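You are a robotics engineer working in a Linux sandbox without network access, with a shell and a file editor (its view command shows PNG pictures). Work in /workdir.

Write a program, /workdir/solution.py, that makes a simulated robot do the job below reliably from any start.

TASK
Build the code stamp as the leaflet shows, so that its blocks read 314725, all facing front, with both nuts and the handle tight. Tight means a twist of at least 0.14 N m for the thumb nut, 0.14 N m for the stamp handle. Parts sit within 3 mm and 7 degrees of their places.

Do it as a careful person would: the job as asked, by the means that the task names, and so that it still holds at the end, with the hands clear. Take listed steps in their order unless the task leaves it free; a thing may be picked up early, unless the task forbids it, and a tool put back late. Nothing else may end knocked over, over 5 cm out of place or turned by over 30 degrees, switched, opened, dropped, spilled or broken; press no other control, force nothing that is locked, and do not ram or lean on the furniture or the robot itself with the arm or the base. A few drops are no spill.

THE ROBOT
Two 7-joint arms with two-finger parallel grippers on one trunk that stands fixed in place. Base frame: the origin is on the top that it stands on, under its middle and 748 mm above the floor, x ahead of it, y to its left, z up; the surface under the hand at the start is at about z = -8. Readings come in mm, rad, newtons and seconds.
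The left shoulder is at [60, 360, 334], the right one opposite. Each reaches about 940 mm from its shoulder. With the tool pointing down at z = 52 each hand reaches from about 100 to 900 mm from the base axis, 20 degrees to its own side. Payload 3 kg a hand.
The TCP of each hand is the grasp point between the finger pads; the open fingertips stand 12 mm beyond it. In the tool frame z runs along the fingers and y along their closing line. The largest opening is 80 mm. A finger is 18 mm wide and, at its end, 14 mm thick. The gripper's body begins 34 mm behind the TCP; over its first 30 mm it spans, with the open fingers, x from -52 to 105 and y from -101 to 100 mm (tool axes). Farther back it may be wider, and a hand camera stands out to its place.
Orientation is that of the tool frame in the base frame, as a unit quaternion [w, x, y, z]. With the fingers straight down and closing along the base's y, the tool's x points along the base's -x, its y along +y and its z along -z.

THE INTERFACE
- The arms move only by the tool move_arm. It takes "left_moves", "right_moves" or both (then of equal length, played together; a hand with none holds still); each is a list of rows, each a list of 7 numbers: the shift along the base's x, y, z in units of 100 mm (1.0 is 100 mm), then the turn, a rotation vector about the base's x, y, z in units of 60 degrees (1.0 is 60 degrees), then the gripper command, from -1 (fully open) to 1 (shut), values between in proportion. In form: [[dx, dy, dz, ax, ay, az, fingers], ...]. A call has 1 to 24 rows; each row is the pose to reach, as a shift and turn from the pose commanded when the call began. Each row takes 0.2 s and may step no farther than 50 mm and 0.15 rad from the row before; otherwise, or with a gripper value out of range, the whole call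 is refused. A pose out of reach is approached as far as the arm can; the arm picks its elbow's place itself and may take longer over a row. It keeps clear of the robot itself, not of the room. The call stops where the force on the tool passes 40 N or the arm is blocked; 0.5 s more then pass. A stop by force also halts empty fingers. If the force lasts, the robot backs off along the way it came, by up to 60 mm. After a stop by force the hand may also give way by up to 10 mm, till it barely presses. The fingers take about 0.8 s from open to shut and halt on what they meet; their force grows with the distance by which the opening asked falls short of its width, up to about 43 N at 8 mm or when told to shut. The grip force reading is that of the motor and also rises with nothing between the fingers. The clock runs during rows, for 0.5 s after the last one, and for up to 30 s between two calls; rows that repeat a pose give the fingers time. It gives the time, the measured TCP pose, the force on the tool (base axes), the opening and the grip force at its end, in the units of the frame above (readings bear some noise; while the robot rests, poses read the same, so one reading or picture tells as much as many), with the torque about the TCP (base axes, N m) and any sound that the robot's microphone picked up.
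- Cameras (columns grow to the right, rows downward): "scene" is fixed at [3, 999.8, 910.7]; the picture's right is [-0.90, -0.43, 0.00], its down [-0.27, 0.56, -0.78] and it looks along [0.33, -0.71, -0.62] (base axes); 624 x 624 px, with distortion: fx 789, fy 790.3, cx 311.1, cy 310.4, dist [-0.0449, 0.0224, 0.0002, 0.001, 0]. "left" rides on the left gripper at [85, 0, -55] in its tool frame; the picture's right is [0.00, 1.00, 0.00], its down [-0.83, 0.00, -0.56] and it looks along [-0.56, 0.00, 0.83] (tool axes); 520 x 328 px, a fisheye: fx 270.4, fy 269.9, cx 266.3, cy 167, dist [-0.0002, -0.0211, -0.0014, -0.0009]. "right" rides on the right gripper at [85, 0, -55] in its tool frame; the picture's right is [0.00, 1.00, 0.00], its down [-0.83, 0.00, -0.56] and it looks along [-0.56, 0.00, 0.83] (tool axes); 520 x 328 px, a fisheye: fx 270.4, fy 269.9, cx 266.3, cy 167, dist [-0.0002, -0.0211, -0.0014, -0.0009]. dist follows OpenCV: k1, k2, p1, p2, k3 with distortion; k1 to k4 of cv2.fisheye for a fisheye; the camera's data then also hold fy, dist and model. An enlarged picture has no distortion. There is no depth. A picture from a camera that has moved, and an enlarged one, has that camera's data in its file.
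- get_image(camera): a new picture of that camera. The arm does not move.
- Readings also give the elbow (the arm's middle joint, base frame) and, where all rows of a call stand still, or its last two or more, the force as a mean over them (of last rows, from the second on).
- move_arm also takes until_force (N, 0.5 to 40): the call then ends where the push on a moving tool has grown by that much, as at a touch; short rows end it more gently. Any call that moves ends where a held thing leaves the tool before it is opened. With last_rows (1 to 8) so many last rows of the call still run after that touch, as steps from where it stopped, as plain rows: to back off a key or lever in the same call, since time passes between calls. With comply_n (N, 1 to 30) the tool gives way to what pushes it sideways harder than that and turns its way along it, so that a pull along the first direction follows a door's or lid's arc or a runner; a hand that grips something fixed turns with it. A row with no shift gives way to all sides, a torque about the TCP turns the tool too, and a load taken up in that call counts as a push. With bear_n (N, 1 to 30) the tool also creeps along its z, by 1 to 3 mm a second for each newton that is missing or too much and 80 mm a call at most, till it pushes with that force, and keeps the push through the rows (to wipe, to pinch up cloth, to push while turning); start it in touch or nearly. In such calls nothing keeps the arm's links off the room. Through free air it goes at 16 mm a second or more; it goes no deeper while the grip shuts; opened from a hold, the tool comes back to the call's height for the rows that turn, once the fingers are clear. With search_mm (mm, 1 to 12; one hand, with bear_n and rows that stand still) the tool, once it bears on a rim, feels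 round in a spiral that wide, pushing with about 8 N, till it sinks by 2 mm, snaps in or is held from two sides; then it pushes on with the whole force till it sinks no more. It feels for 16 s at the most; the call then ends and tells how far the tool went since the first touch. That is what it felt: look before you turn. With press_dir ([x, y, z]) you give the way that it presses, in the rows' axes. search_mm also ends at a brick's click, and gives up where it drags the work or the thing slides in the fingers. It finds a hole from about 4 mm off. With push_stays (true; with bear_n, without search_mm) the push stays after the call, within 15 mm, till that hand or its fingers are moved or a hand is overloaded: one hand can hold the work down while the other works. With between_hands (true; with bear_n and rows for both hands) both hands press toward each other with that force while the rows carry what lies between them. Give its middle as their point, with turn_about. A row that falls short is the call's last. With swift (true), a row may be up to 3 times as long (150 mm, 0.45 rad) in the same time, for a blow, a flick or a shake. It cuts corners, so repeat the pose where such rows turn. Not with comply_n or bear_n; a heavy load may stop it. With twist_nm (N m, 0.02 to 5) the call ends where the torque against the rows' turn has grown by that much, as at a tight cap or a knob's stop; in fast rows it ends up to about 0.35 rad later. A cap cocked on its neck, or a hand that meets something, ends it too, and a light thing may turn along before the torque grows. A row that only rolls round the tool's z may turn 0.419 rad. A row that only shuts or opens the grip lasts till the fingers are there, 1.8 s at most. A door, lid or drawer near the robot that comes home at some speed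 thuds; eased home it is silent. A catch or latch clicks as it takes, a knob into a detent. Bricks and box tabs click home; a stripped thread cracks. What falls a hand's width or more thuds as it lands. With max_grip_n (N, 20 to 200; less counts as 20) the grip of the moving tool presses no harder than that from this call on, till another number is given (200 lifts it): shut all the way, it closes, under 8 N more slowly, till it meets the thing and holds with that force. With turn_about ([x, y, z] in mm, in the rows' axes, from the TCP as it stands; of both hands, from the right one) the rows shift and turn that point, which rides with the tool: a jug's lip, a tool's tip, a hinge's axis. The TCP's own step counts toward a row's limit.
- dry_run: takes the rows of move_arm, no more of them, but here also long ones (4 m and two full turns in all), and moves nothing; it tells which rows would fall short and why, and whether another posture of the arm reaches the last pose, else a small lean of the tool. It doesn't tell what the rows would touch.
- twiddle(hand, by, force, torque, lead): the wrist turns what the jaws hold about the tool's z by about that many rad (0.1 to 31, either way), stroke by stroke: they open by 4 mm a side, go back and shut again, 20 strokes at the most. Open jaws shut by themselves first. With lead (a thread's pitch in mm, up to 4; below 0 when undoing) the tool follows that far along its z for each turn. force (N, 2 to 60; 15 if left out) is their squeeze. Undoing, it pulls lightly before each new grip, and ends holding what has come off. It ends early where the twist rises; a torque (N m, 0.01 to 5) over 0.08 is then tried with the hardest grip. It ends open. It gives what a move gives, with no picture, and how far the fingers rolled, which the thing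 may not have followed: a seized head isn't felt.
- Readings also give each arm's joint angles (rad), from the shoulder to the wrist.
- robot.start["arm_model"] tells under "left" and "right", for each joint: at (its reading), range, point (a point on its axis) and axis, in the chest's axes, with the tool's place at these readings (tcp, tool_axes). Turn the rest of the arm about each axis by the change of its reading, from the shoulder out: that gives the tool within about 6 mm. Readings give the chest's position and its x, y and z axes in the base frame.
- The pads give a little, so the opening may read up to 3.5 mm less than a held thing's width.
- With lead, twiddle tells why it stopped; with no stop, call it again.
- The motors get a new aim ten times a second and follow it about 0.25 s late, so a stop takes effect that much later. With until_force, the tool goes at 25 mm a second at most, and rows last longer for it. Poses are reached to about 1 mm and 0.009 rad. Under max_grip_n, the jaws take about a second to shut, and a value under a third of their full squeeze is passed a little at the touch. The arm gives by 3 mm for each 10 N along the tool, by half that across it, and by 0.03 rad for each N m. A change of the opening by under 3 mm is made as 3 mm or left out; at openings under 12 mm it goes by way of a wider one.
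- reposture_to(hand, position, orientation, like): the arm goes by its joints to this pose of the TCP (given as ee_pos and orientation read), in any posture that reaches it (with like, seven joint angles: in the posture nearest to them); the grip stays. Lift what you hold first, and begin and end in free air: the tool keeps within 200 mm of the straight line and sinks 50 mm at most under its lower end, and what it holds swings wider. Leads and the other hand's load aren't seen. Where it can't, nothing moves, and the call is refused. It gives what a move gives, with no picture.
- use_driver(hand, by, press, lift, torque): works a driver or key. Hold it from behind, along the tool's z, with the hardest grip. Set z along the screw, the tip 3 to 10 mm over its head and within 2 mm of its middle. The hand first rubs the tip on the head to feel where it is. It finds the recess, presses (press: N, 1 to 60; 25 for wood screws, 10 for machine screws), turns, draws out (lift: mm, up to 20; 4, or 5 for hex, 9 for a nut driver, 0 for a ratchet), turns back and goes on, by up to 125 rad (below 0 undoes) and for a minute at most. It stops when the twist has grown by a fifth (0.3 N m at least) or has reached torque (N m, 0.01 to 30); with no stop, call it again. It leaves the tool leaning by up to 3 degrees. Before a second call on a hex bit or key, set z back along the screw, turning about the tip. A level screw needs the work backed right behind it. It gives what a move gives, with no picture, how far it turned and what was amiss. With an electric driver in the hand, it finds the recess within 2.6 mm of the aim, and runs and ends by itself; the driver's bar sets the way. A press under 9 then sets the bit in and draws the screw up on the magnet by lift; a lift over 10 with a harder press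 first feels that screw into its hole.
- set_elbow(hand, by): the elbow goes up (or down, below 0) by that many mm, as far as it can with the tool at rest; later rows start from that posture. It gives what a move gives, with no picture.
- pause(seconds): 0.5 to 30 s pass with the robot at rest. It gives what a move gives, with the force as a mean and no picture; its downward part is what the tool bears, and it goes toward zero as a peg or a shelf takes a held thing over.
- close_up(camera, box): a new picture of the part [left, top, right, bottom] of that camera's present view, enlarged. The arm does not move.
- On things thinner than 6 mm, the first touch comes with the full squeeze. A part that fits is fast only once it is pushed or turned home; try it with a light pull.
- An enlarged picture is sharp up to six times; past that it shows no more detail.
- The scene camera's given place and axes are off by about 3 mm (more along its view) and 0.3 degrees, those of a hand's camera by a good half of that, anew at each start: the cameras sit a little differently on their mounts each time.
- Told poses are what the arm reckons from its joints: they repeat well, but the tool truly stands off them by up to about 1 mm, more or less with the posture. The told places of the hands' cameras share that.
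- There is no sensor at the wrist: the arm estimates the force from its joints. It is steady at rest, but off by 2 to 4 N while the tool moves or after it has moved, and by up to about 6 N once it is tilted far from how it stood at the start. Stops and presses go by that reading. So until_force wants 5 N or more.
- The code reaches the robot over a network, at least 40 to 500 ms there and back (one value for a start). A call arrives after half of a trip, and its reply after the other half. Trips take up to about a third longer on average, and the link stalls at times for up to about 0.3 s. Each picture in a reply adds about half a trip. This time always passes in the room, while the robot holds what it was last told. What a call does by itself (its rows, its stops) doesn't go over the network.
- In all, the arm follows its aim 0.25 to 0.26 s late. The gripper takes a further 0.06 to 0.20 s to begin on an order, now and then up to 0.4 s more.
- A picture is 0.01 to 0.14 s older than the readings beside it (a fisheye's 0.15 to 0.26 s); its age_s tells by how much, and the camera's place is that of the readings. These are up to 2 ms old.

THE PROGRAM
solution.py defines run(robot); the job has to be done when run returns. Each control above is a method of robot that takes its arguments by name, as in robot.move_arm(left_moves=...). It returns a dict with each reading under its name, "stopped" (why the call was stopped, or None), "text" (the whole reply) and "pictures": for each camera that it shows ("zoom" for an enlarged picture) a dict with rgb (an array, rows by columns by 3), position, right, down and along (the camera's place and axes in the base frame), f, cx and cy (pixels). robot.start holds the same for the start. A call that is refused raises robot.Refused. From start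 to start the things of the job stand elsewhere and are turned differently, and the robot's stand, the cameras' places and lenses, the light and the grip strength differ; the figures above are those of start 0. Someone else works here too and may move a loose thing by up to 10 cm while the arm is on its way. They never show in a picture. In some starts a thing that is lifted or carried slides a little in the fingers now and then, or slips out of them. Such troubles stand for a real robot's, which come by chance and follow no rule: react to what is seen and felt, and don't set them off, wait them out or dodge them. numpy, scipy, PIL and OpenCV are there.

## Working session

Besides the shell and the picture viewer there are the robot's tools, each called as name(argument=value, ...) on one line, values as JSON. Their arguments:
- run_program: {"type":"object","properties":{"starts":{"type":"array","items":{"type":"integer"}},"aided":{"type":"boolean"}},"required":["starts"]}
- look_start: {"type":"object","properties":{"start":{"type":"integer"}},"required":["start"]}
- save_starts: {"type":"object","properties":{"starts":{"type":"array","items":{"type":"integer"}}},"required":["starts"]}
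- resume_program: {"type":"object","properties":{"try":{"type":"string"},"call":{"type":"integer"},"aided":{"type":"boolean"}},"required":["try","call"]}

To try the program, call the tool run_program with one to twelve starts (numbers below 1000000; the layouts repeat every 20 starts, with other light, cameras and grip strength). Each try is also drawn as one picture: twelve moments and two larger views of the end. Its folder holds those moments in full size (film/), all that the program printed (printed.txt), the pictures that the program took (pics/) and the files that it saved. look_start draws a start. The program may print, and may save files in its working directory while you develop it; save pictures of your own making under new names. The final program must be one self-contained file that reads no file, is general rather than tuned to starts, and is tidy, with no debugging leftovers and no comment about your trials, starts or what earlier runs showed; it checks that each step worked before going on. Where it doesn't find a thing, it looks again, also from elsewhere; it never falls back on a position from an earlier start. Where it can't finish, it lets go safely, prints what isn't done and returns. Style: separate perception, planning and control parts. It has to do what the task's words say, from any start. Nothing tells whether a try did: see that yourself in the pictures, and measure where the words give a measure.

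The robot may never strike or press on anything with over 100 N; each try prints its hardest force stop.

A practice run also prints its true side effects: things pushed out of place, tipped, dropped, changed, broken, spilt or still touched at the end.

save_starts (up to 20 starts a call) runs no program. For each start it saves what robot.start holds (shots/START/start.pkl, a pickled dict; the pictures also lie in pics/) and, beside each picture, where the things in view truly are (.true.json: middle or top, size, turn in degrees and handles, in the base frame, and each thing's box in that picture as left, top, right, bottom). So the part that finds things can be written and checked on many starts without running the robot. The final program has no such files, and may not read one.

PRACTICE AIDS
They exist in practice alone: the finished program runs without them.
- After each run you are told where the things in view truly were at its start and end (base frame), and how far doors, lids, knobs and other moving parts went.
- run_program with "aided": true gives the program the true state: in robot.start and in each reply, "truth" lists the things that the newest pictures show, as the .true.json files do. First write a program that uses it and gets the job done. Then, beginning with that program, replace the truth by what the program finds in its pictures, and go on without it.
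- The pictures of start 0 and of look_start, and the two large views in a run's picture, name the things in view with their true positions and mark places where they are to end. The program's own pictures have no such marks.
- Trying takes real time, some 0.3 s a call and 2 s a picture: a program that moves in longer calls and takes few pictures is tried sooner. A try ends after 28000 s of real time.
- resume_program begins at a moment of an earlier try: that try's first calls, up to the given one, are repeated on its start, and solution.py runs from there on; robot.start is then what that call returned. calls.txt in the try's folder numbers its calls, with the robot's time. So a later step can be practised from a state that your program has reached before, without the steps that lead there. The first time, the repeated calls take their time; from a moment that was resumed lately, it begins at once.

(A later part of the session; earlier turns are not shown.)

```bash
cd /workdir; grep repost runs/033_start47/trace.txt; for r in runs/033_*; do echo $r; grep -h "SETBACK\|Traceback\|final=False\|ODD" $r/trace.txt | cut -c1-150; grep -c dry $r/trace.txt; done
```

```text
[2|6s]  reposture right [-0.29  -0.583 -0.323  2.431 -0.183  1.274 -0.511] 0.0s
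[38|63s]  reposture left [-0.284 -0.585 -0.328  2.431 -0.183  1.272 -0.506] 0.0s
[39|64s]  reposture right [-0.661 -0.55  -0.012  2.435 -0.007  1.255 -0.672] 0.0s
[187|201s] ODD reposture_to {'the right wrist leant on something, up to 58 N': '', 'hardest press of base, trunk or arm so far': '45 N', 'stops so far': 1}
[187|201s]  reposture right [-1.349  0.127  1.096  2.121 -0.141  2.264 -0.461] 0.0s
[188|202s] ODD reposture_to {'the right wrist leant on something, up to 14 N': '', 'hardest press of base, trunk or arm so far': '45 N', 'stops so far': 1}
[188|202s]  reposture left [-0.656 -0.552 -0.017  2.436 -0.003  1.253 -0.668] 0.0s
runs/033_start45
[139|156s] SETBACK the right camera can't get a view
[167|166s]  plan right final=False cost2.5 w24 pick96.0,[  0. -10.   0.] place0.0,[  0. -10.   0.] target[ 60.1 110.   -3.4][ 0.2  0.1 79.4] 1.9s
40
runs/033_start47
[103|148s]  plan right final=False cost2.6 w17 pick172.0,[-0.  5. -0.] place160.0,[-0.  5.  0.] target[60.  75.  -3.2][ -0.1  -0.  -12.1] 1.7s
[173|170s] SETBACK the right hand finds no way to move it
[187|201s] ODD reposture_to {'the right wrist leant on something, up to 58 N': '', 'hardest press of base, trunk or arm so far': '45 N', 'stops so far
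[188|202s] ODD reposture_to {'the right wrist leant on something, up to 14 N': '', 'hardest press of base, trunk or arm so far': '45 N', 'stops so far
[190|208s] ODD move_arm {'the right wrist leant on something, up to 18 N': '', 'hardest press of base, trunk or arm so far': '45 N', 'stops so far': 1
[191|210s] ODD move_arm {'the right wrist leant on something, up to 15 N': '', 'hardest press of base, trunk or arm so far': '45 N', 'stops so far': 1
[192|211s] ODD pause {'the right wrist leant on something, up to 10 N': '', 'hardest press of base, trunk or arm so far': '45 N', 'stops so far': 1}
[195|214s] ODD move_arm {'the right wrist leant on something, up to 13 N': '', 'hardest press of base, trunk or arm so far': '45 N', 'stops so far': 1
[196|215s] ODD pause {'the right wrist leant on something, up to 12 N': '', 'hardest press of base, trunk or arm so far': '45 N', 'stops so far': 1}
[202|220s] ODD pause {'the right wrist leant on something, up to 11 N': '', 'hardest press of base, trunk or arm so far': '45 N', 'stops so far': 1}
59
runs/033_start48
[155|170s]  plan right final=False cost5.7 w24 pick-90.0,[ 0. 40.  0.] place-160.0,[-0. 40. -0.] target[-120.  110.   -3.][ -0.   -0.  -69.6] 1.1s
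[273|187s] SETBACK the right hand finds no way to move it
[275|187s] SETBACK there is no clear way for the arm
[277|187s] SETBACK there is no clear way for the arm
[279|187s] SETBACK there is no clear way for the arm
[281|187s] SETBACK there is no clear way for the arm
152
runs/033_start49
[137|189s] SETBACK there is no clear way for the arm
[137|189s] SETBACK there is no clear way for the arm
[137|189s] SETBACK there is no clear way for the arm
[137|189s] SETBACK there is no clear way for the arm
4
runs/033_start52
8
runs/033_start58
[141|166s] SETBACK there is no clear way for the arm
[141|166s] SETBACK there is no clear way for the arm
[141|166s] SETBACK there is no clear way for the arm
[141|166s] SETBACK there is no clear way for the arm
8
```

```bash
cd /workdir && wc -l src/*.py && ls runs | tail -20
```

```text
   20 src/00_header.py
  260 src/10_geometry.py
  134 src/20_models.py
  595 src/30_perception.py
  239 src/40_planning.py
  144 src/50_control.py
  521 src/60_job.py
 1913 total
023_start4
024_start4
025_start4
026_start4
027_start4
028_start4
029_start4
030_start4
031_start21
031_start25
031_start28
031_start30
032_start50
032_start59
033_start45
033_start47
033_start48
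033_start49
033_start52
033_start58
```

```bash
cd /workdir && cat src/00_header.py src/10_geometry.py src/20_models.py
```

```text
"""Builds the code stamp: six number blocks, the back plate, two thumb nuts and the handle.

The hand cameras are calibrated on the stamp frame. Every part is then found by its colour,
measured by fitting its model to edges, picked, measured again in the fingers, put in place
and checked. A part that has fallen over is stood up first.

Sections: geometry, models, perception, planning, control, the job. Lengths are in mm.
"""

from dataclasses import dataclass
from functools import cache, cached_property
from itertools import islice, product

import cv2
import numpy as np
from scipy.spatial.transform import Rotation

CODE = "314725"


# ----------------------------------------------------------------------------
# Geometry
# ----------------------------------------------------------------------------

UP = np.array([0.0, 0.0, 1.0])


def unit(v):
    v = np.asarray(v, float)
    return v / np.maximum(np.linalg.norm(v, axis=-1, keepdims=True), 1e-12)


def turn(axis, degrees):
    """Rotation matrix about 'x', 'y' or 'z'."""
    return Rotation.from_euler(axis, degrees, degrees=True).as_matrix()


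def from_rotvec(w):
    return Rotation.from_rotvec(w).as_matrix()


def to_rotvec(R):
    return Rotation.from_matrix(R).as_rotvec()


def angle_between(a, b):
    return np.degrees(np.arccos(np.clip(unit(a) @ unit(b), -1, 1)))


def swing(a, b):
    """The smallest rotation that takes direction a to direction b."""
    axis = np.cross(a, b)
    if np.linalg.norm(axis) < 1e-9:
        axis = np.cross(a, [0.3, 0.8, 0.52])
    return from_rotvec(unit(axis) * np.radians(angle_between(a, b)))


def heading(v):
    return np.degrees(np.arctan2(v[1], v[0]))


def wrap(degrees):
    return (degrees + 180.0) % 360.0 - 180.0


class Pose:
    """A rigid transform: rotation R and position p (mm)."""

    def __init__(self, R=None, p=(0, 0, 0)):
        self.R = np.eye(3) if R is None else np.array(R, float)
        self.p = np.array(p, float)

    def __matmul__(self, other):
        return Pose(self.R @ other.R, self.R @ other.p + self.p)

    def __call__(self, points):
        return np.asarray(points, float) @ self.R.T + self.p

    def inverse(self):
        return Pose(self.R.T, -self.R.T @ self.p)

    def local(self, points):
        return (np.asarray(points, float) - self.p) @ self.R

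    def shifted(self, by):
        return Pose(self.R, self.p + by)

    def raised(self, height):
        return self.shifted(UP * height)

    def at_height(self, z):
        return Pose(self.R, [self.p[0], self.p[1], z])

    def nudged(self, step):
        """Shifted by step[:3] and turned about its own origin by step[3:]."""
        return Pose(from_rotvec(step[3:]) @ self.R, self.p + step[:3])

    def step_to(self, other):
        return np.r_[other.p - self.p, to_rotvec(other.R @ self.R.T)]

    def gap_to(self, other):
        """Distance (mm) and angle (degrees) to another pose."""
        step = self.step_to(other)
        return np.linalg.norm(step[:3]), np.degrees(np.linalg.norm(step[3:]))

    @property
    def yaw(self):
        return heading(self.R[:, 0])

    @property
    def tilt(self):
        return angle_between(self.R[:, 2], UP)


# Kinds of edges: against the background, within the part, and round a hole.
OUTLINE, CREASE, HOLE = 0, 1, 2


class Box:
    """A box with rounded edges, given by two opposite corners."""

    def __init__(self, low, high, bevel=0.0, spacing=1.5, counts=None):
        self.low, self.high, self.bevel = np.array(low, float), np.array(high, float), bevel
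        self.spacing, self.counts = spacing, counts

    @cached_property
    def ridges(self):
        """Points on the edges of the unrounded core, with their faces' normals."""
        middle, half = (self.low + self.high) / 2, (self.high - self.low) / 2
        rows = []
        for k, s, t in product(range(3), (-1, 1), (-1, 1)):
            along, first, second = np.eye(3)[k], s * np.eye(3)[k - 1], t * np.eye(3)[k - 2]
            count = self.counts[k] if self.counts else max(2, int(2 * half[k] / self.spacing))
            for x in np.linspace(-1, 1, count) * (half[k] - min(1.5, half[k] / 2)):
                point = middle + (half - self.bevel) * (first + second) + x * along
                rows.append([point, along, first, second])
        return np.array(rows).transpose(1, 0, 2)

    def edges(self, eye):
        points, along, first, second = self.ridges
        sight = eye - points
        faces = ((sight * first).sum(1) > self.bevel) * 1 + ((sight * second).sum(1) > self.bevel)
        normals = unit(np.cross(along, sight))
        normals *= np.sign((normals * (first + second)).sum(1) + 1e-9)[:, None]
        outward = np.where((faces == 1)[:, None], normals, unit(first + second))
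        kinds = np.where(faces == 1, OUTLINE, CREASE)
        return points + self.bevel * outward, normals, kinds, faces > 0

    def distance(self, points):
        middle, half = (self.low + self.high) / 2, (self.high - self.low) / 2
        beyond = np.abs(points - middle) - half + self.bevel
        return (np.linalg.norm(np.maximum(beyond, 0), axis=-1)
                + np.minimum(beyond.max(-1), 0) - self.bevel)

    @cached_property
    def hulls(self):
        return [np.array(list(product(*zip(self.low, self.high))))]

    def surface(self, spacing):
        """Points all over the faces."""
        lines = [np.linspace(a, b, int(np.ceil((b - a) / spacing)) + 1) for a, b in zip(self.low, self.high)]
        points = np.stack(np.meshgrid(*lines), -1).reshape(-1, 3)
        return points[((points == self.low) | (points == self.high)).any(1)]


class Lathe:
    """A turned solid about a line parallel to z; profile rows are (radius, z), rising."""

    def __init__(self, profile, centre=(0, 0), spacing=1.5):
        self.profile = np.array(profile, float)
        self.centre = np.array([*centre, 0.0])
        self.spacing = spacing

    @cached_property
    def skin(self):
        """Points along the closed profile, and outward normals there."""
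        line = np.vstack([[0, self.profile[0, 1]], self.profile, [0, self.profile[-1, 1]]])
        points, normals = [], []
        for a, b in zip(line[:-1], line[1:]):
            length = np.linalg.norm(b - a)
            if length > 1e-6:
                for t in np.linspace(0, 1, max(2, int(length / self.spacing) + 1)):
                    points.append(a + t * (b - a))
                    normals.append([(b - a)[1] / length, (a - b)[0] / length])
        return np.array(points), np.array(normals)

    def edges(self, eye):
        points, normals = self.skin
        count = max(16, int(2 * np.pi * points[:, 0].max() / self.spacing))
        around = np.linspace(0, 2 * np.pi, count + 1)
        radial = np.stack([np.cos(around), np.sin(around), 0 * around], -1)[:, None]
        grid = self.centre + radial * points[:, :1] + UP * points[:, 1:]
        facing = radial * normals[:, :1] + UP * normals[:, 1:]
        seen = ((eye - grid) * facing).sum(-1)
        found, outward = [], []
        for a, b in ((np.s_[:-1], np.s_[1:]), (np.s_[:-1, :-1], np.s_[:-1, 1:])):
            flips = seen[a] * seen[b] < 0
            t = (seen[a][flips] / (seen[a][flips] - seen[b][flips]))[:, None]
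            found.append(grid[a][flips] * (1 - t) + grid[b][flips] * t)
            outward.append(unit(facing[a][flips] * (1 - t) + facing[b][flips] * t))
        found, outward = np.vstack(found), np.vstack(outward)
        return found, outward, np.full(len(found), OUTLINE), np.ones(len(found), bool)

    def distance(self, points):
        """Distance to the surface, near enough for hiding and clearance tests."""
        radii, heights = self.profile.T
        z = points[..., 2]
        radius = np.linalg.norm((points - self.centre)[..., :2], axis=-1)
        side = radius - np.interp(z, heights, radii)
        ends = np.maximum(heights[0] - z, z - heights[-1])
        return (np.hypot(np.maximum(side, 0), np.maximum(ends, 0))
                + np.minimum(np.maximum(side, ends), 0))

    @cached_property
    def hulls(self):
        around = np.linspace(0, 2 * np.pi, 20, endpoint=False)
        ring = np.stack([np.cos(around), np.sin(around), 0 * around], -1)
        rings = [self.centre + ring * r + UP * z for r, z in self.profile]
        return [np.vstack(pair) for pair in zip(rings[:-1], rings[1:])]


class Rim:
    """A line drawn on a face that looks along +z (or -z), such as the lip of a hole."""

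    def __init__(self, points, tangents, centre, kind, facing=1):
        self.points, self.tangents = np.array(points, float), np.array(tangents, float)
        self.centre, self.kind, self.facing = np.array(centre, float), kind, facing

    @classmethod
    def circle(cls, centre, radius, count, kind=HOLE, facing=1):
        around = np.linspace(0, 2 * np.pi, count, endpoint=False)
        radial = np.stack([np.cos(around), np.sin(around), 0 * around], -1)
        return cls(centre + radius * radial, np.cross(UP, radial), centre, kind, facing)

    @classmethod
    def rectangle(cls, centre, width, depth, count=6):
        points, tangents = [], []
        half = np.array([width, depth, 0]) / 2
        for k, side, t in product((0, 1), (-1, 1), np.linspace(-0.75, 0.75, count)):
            points.append(centre + half * (side * np.eye(3)[k] + t * np.eye(3)[1 - k]))
            tangents.append(np.eye(3)[1 - k])
        return cls(points, tangents, centre, HOLE)

    def edges(self, eye):
        sight = unit(eye - self.points)
        normals = unit(np.cross(self.tangents, sight))
        normals *= np.sign((normals * (self.points - self.centre)).sum(1))[:, None]
        return self.points, normals, np.full(len(sight), self.kind), sight[:, 2] * self.facing > 0.2


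class Shape:
    """The solids of a part and the rims on them, in the part's own frame."""

    MARCH = np.r_[1.0:10:1.0, 10:40:2.0, 40:100:4.0]

    def __init__(self, solids, rims=(), unseen=()):
        self.drawn = list(solids) + list(rims)
        self.solids = list(solids) + list(unseen)
        self.hulls = [hull for solid in self.solids for hull in solid.hulls]
        self.corners = np.vstack(self.hulls)
        self.middle = (self.corners.min(0) + self.corners.max(0)) / 2
        self.radius = np.linalg.norm(self.corners - self.middle, axis=1).max()

    def distance(self, points):
        return np.min([solid.distance(points) for solid in self.solids], axis=0)

    def blocks(self, points, directions):
        """Whether rays from the points run into the shape."""
        steps = points[:, None] + directions[:, None] * self.MARCH[:, None]
        return self.distance(steps).min(1) < -0.15

    def edges(self, eye):
        """Edge points seen from the eye, their outward normals across the sight, and kinds."""
        points, normals, kinds, shown = map(np.concatenate, zip(*(d.edges(eye) for d in self.drawn)))
        points, normals, kinds = points[shown], normals[shown], kinds[shown]
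        sight = unit(eye - points)
        backed = (kinds == OUTLINE) & self.blocks(points + 0.4 * normals, -sight)
        kinds = np.where(backed, CREASE, kinds)
        shown = ~self.blocks(points, sight)
        return points[shown], normals[shown], kinds[shown]


# ----------------------------------------------------------------------------
# Models of the kit and of the gripper
# ----------------------------------------------------------------------------

# The frame's origin is the middle of its top face: x runs along the row, -y is the front.
BOARD_Z, TABLE_Z = -19.0, -31.0
POCKETS_X = (np.arange(6) - 2.5) * 20.0
POSTS_X = (-74.0, 74.0)
POST_TOP, PLATE_TOP, STUD_HEIGHT = 33.0, 23.0, 10.0
CLEAR_Z = 62.0

FRAME = Shape(
    [Box([-86, -18, -14], [86, 18, 0], 0.3, counts=(44, 10, 3))]
    + [Lathe([(2.8, 0), (2.8, 21), (3, 21.2), (3, 32.2), (2.2, POST_TOP)], (x, 0), 2.5) for x in POSTS_X],
    [Rim.rectangle(np.array([x, 0, 0]), 15.0, 18.9) for x in POCKETS_X],
    unseen=[Box([min(68 * s, 95 * s), -27, BOARD_Z], [max(68 * s, 95 * s), 27, -4]) for s in (-1, 1)])

BLOCK = Shape(
    [Box([-8.5, -12, 0.9], [8.5, 12, 16], 0.6), Box([-7.1, -9.1, -13], [7.1, 9.1, 3], 0.5)],
    unseen=[Box([-5.5, -7.5, -16], [5.5, 7.5, -13])])

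# The print on the blocks' tops, one character to the mm, with the bar at the front.
DIGITS = dict(zip("3147250", np.float32([[[mark == "#" for mark in word] for word in line.split()] for line in """\
............  ............  ............  ............  ............  ............  ............
...#####....  ......###...  ....#####...  ..########..  ....#####...  ..########..  ....####....
..#######...  .....####...  ....#####...  ..########..  ...#######..  ..########..  ...######...
..########..  ...######...  ...######...  ..########..  ..########..  ..########..  ..########..
.####.####..  ...######...  ...######...  ......####..  ..####.####.  ..####......  ..########..
.####..###..  ...#.####...  ...######...  ......####..  ..###..####.  ..###.......  ..###..###..
......####..  .....####...  ...##.###...  ......###...  ..###..####.  ..#######...  ..###..###..
.....#####..  .....####...  ..###.###...  .....####...  ..###..####.  ..########..  ..###..###..
.....####...  .....####...  ..###.###...  .....####...  .......###..  ..########..  ..###..###..
.....#####..  .....####...  ..###.###...  ....####....  ......####..  ..###..####.  ..###..###..
......####..  .....####...  ..##..###...  ....####....  .....####...  .......####.  ..###..###..
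.......###..  .....####...  .###..###...  ....####....  ....####....  .......####.  ..###..###..
.####..###..  .....####...  .#########..  ...####.....  ....####....  ..###..####.  ..###..###..
.####..###..  .....####...  .#########..  ...####.....  ...####.....  ..###..####.  ..###..###..
.####.####..  .....####...  .#########..  ...####.....  ...###......  ..###..###..  ..########..
..########..  .....####...  ......####..  ...####.....  ..#########.  ..########..  ..########..
..#######...  .....####...  ......###...  ...####.....  ..#########.  ..########..  ...######...
...#####....  .....####...  ......###...  ...####.....  ..#########.  ...######...  ....####....
............  ............  ............  ............  ............  ............  ............
.##########.  .##########.  .##########.  .##########.  .##########.  .##########.  .##########.
.##########.  .##########.  .##########.  .##########.  .##########.  .##########.  .##########.
............  ............  ............  ............  ............  ............  ............
""".splitlines()]).swapaxes(0, 1)))

PLATE = Shape(
    [Box([-86, -14, -8], [86, 14, 0], 0.4, counts=(44, 10, 3)),
     Lathe([(4, 0), (4, STUD_HEIGHT - 0.8), (3.2, STUD_HEIGHT)], spacing=2.0)],
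    [Rim.circle(np.array([x, 0, 0]), 3.9, 14, CREASE) for x in POSTS_X])

NUT = Shape(
    [Lathe([(8, -7.5), (8, -3.5), (12.9, -3.49), (12.9, 7.5)], spacing=1.0)],
    [Rim.circle(np.array([0, 0, 7.5 * s]), 3.3, 32, HOLE, s) for s in (-1, 1)])

HANDLE = Shape(
    [Lathe([(13, 0), (13, 12.9), (12.3, 12.91), (9.3, 24.3), (10.6, 33.4), (17.9, 46), (17.9, 60.8),
            (16.6, 64), (9.7, 70), (1, 71.5)])],
    [Rim.circle(np.array([0, 0, 12.9]), 13, 54, CREASE)])

# The kit's board with its ribs, rests and peg; the leaflet and the wall behind it, the basket on its left.
BOARD = Box([-390, -120, TABLE_Z], [390, 180, BOARD_Z])
BENCH = Shape(
    [BOARD]
    + [Box([x - 11, y - 14, BOARD_Z], [x + 11, y + 14, BOARD_Z + 6])
       for x in (-150, -200, -250, -300) for y in (-50, 20)]
    + [Box([x - 5, 29, BOARD_Z], [x + 5, 71, BOARD_Z + 10]) for x in (180, 280)]
    + [Box([291, -46, BOARD_Z], [299, -38, BOARD_Z + 9])]
    + [Box([-280, 195 + 14 * k, TABLE_Z], [280, 700, 10 + 40 * k]) for k in range(7)]
    + [Box([-700, 400, TABLE_Z], [700, 700, 900]), Box([-700, -70, TABLE_Z], [-405, 700, 36]),
       Box([-700, -50, TABLE_Z], [-435, 700, 60])])


@dataclass(eq=False)
class Kind:
    """What parts of one kind have in common; all in the part's own frame."""

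    shape: Shape
    rests: list     # directions that can point up when it lies on the board, upright first
    spins: list     # turns about z that leave it as it was
    sides: list     # ways to close the fingers on it: (angle about z, width)
    holds: list     # (height of the spot between the pads, how far that lies beyond the TCP)
    entry: float    # how far above its place it meets the pocket, post or stud
    topple: float   # let go at this tilt, it still settles upright
    pitch: float = 0.0


ALL_ROUND = list(range(0, 360, 15))
BLOCKS = Kind(BLOCK, [UP, [1, 0, 0], [0, 1, 0], -UP], [0], [(90, 24), (270, 24), (0, 17), (180, 17)],
              [(8.5, 6), (9, 9), (12, 9)], entry=17, topple=4)
PLATES = Kind(PLATE, [UP], [0, 180], [(90, 28), (270, 28)], [(-4, 6), (-4, 10)], entry=18, topple=28)
NUTS = Kind(NUT, [UP, [0, 1, 0], -UP], ALL_ROUND, [(angle, 26) for angle in ALL_ROUND],
            [(2, 4.5), (2, 8), (-1, 8)], entry=10, topple=26, pitch=1.0)
HANDLES = Kind(HANDLE, [UP, [0, 0.994, 0.108]], ALL_ROUND, [(angle, 36) for angle in ALL_ROUND],
               [(53.5, 3), (53.5, 7)], entry=10, topple=0, pitch=1.25)


# The tool frame with the fingers straight down and the camera towards the robot.
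DOWN = np.diag([-1.0, 1.0, -1.0])
FINGER_TIP = 12.0


def mirrored(low, high):
    """The box between two corners and its mirror image in y."""
    return [Box(low, high), Box([low[0], -high[1], low[2]], [high[0], -low[1], high[2]])]


def pads(gap):
    return mirrored([-9, gap / 2, -6], [9, gap / 2 + 9.5, FINGER_TIP])


def fingers(gap):
    return (mirrored([-9, gap / 2, -6], [9, gap / 2 + 14, FINGER_TIP])
            + mirrored([-10, gap / 2 + 6, -16], [10, gap / 2 + 20, -6])
            + mirrored([-11, gap / 2 + 10, -34], [11, gap / 2 + 26, -16]))


HAND_BODY = [Box([-20, -102, -60], [20, 102, -34]), Box([-29, -102, -103], [29, 102, -60]),
             Box([-52, -22, -85], [-28, 22, -42]), Box([72, -15, -78], [107, 15, -40]),
             Box([-46, -92, -150], [46, 92, -103]), Box([-60, -60, -260], [60, 60, -150])]
HAND_POINTS = np.vstack([box.surface(9.0) for box in HAND_BODY])


@cache
def finger_points(gap):
    return np.vstack([box.surface(4.0) for box in fingers(gap)])


UPPER_ARM, FOREARM, WRIST = 327.0, 393.0, 207.0
LOWER_BALL = np.array([turn("z", yaw) @ turn("y", tilt) @ -UP
                       for tilt in range(0, 91, 18) for yaw in np.linspace(0, 360, 1 + tilt // 5)])
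```

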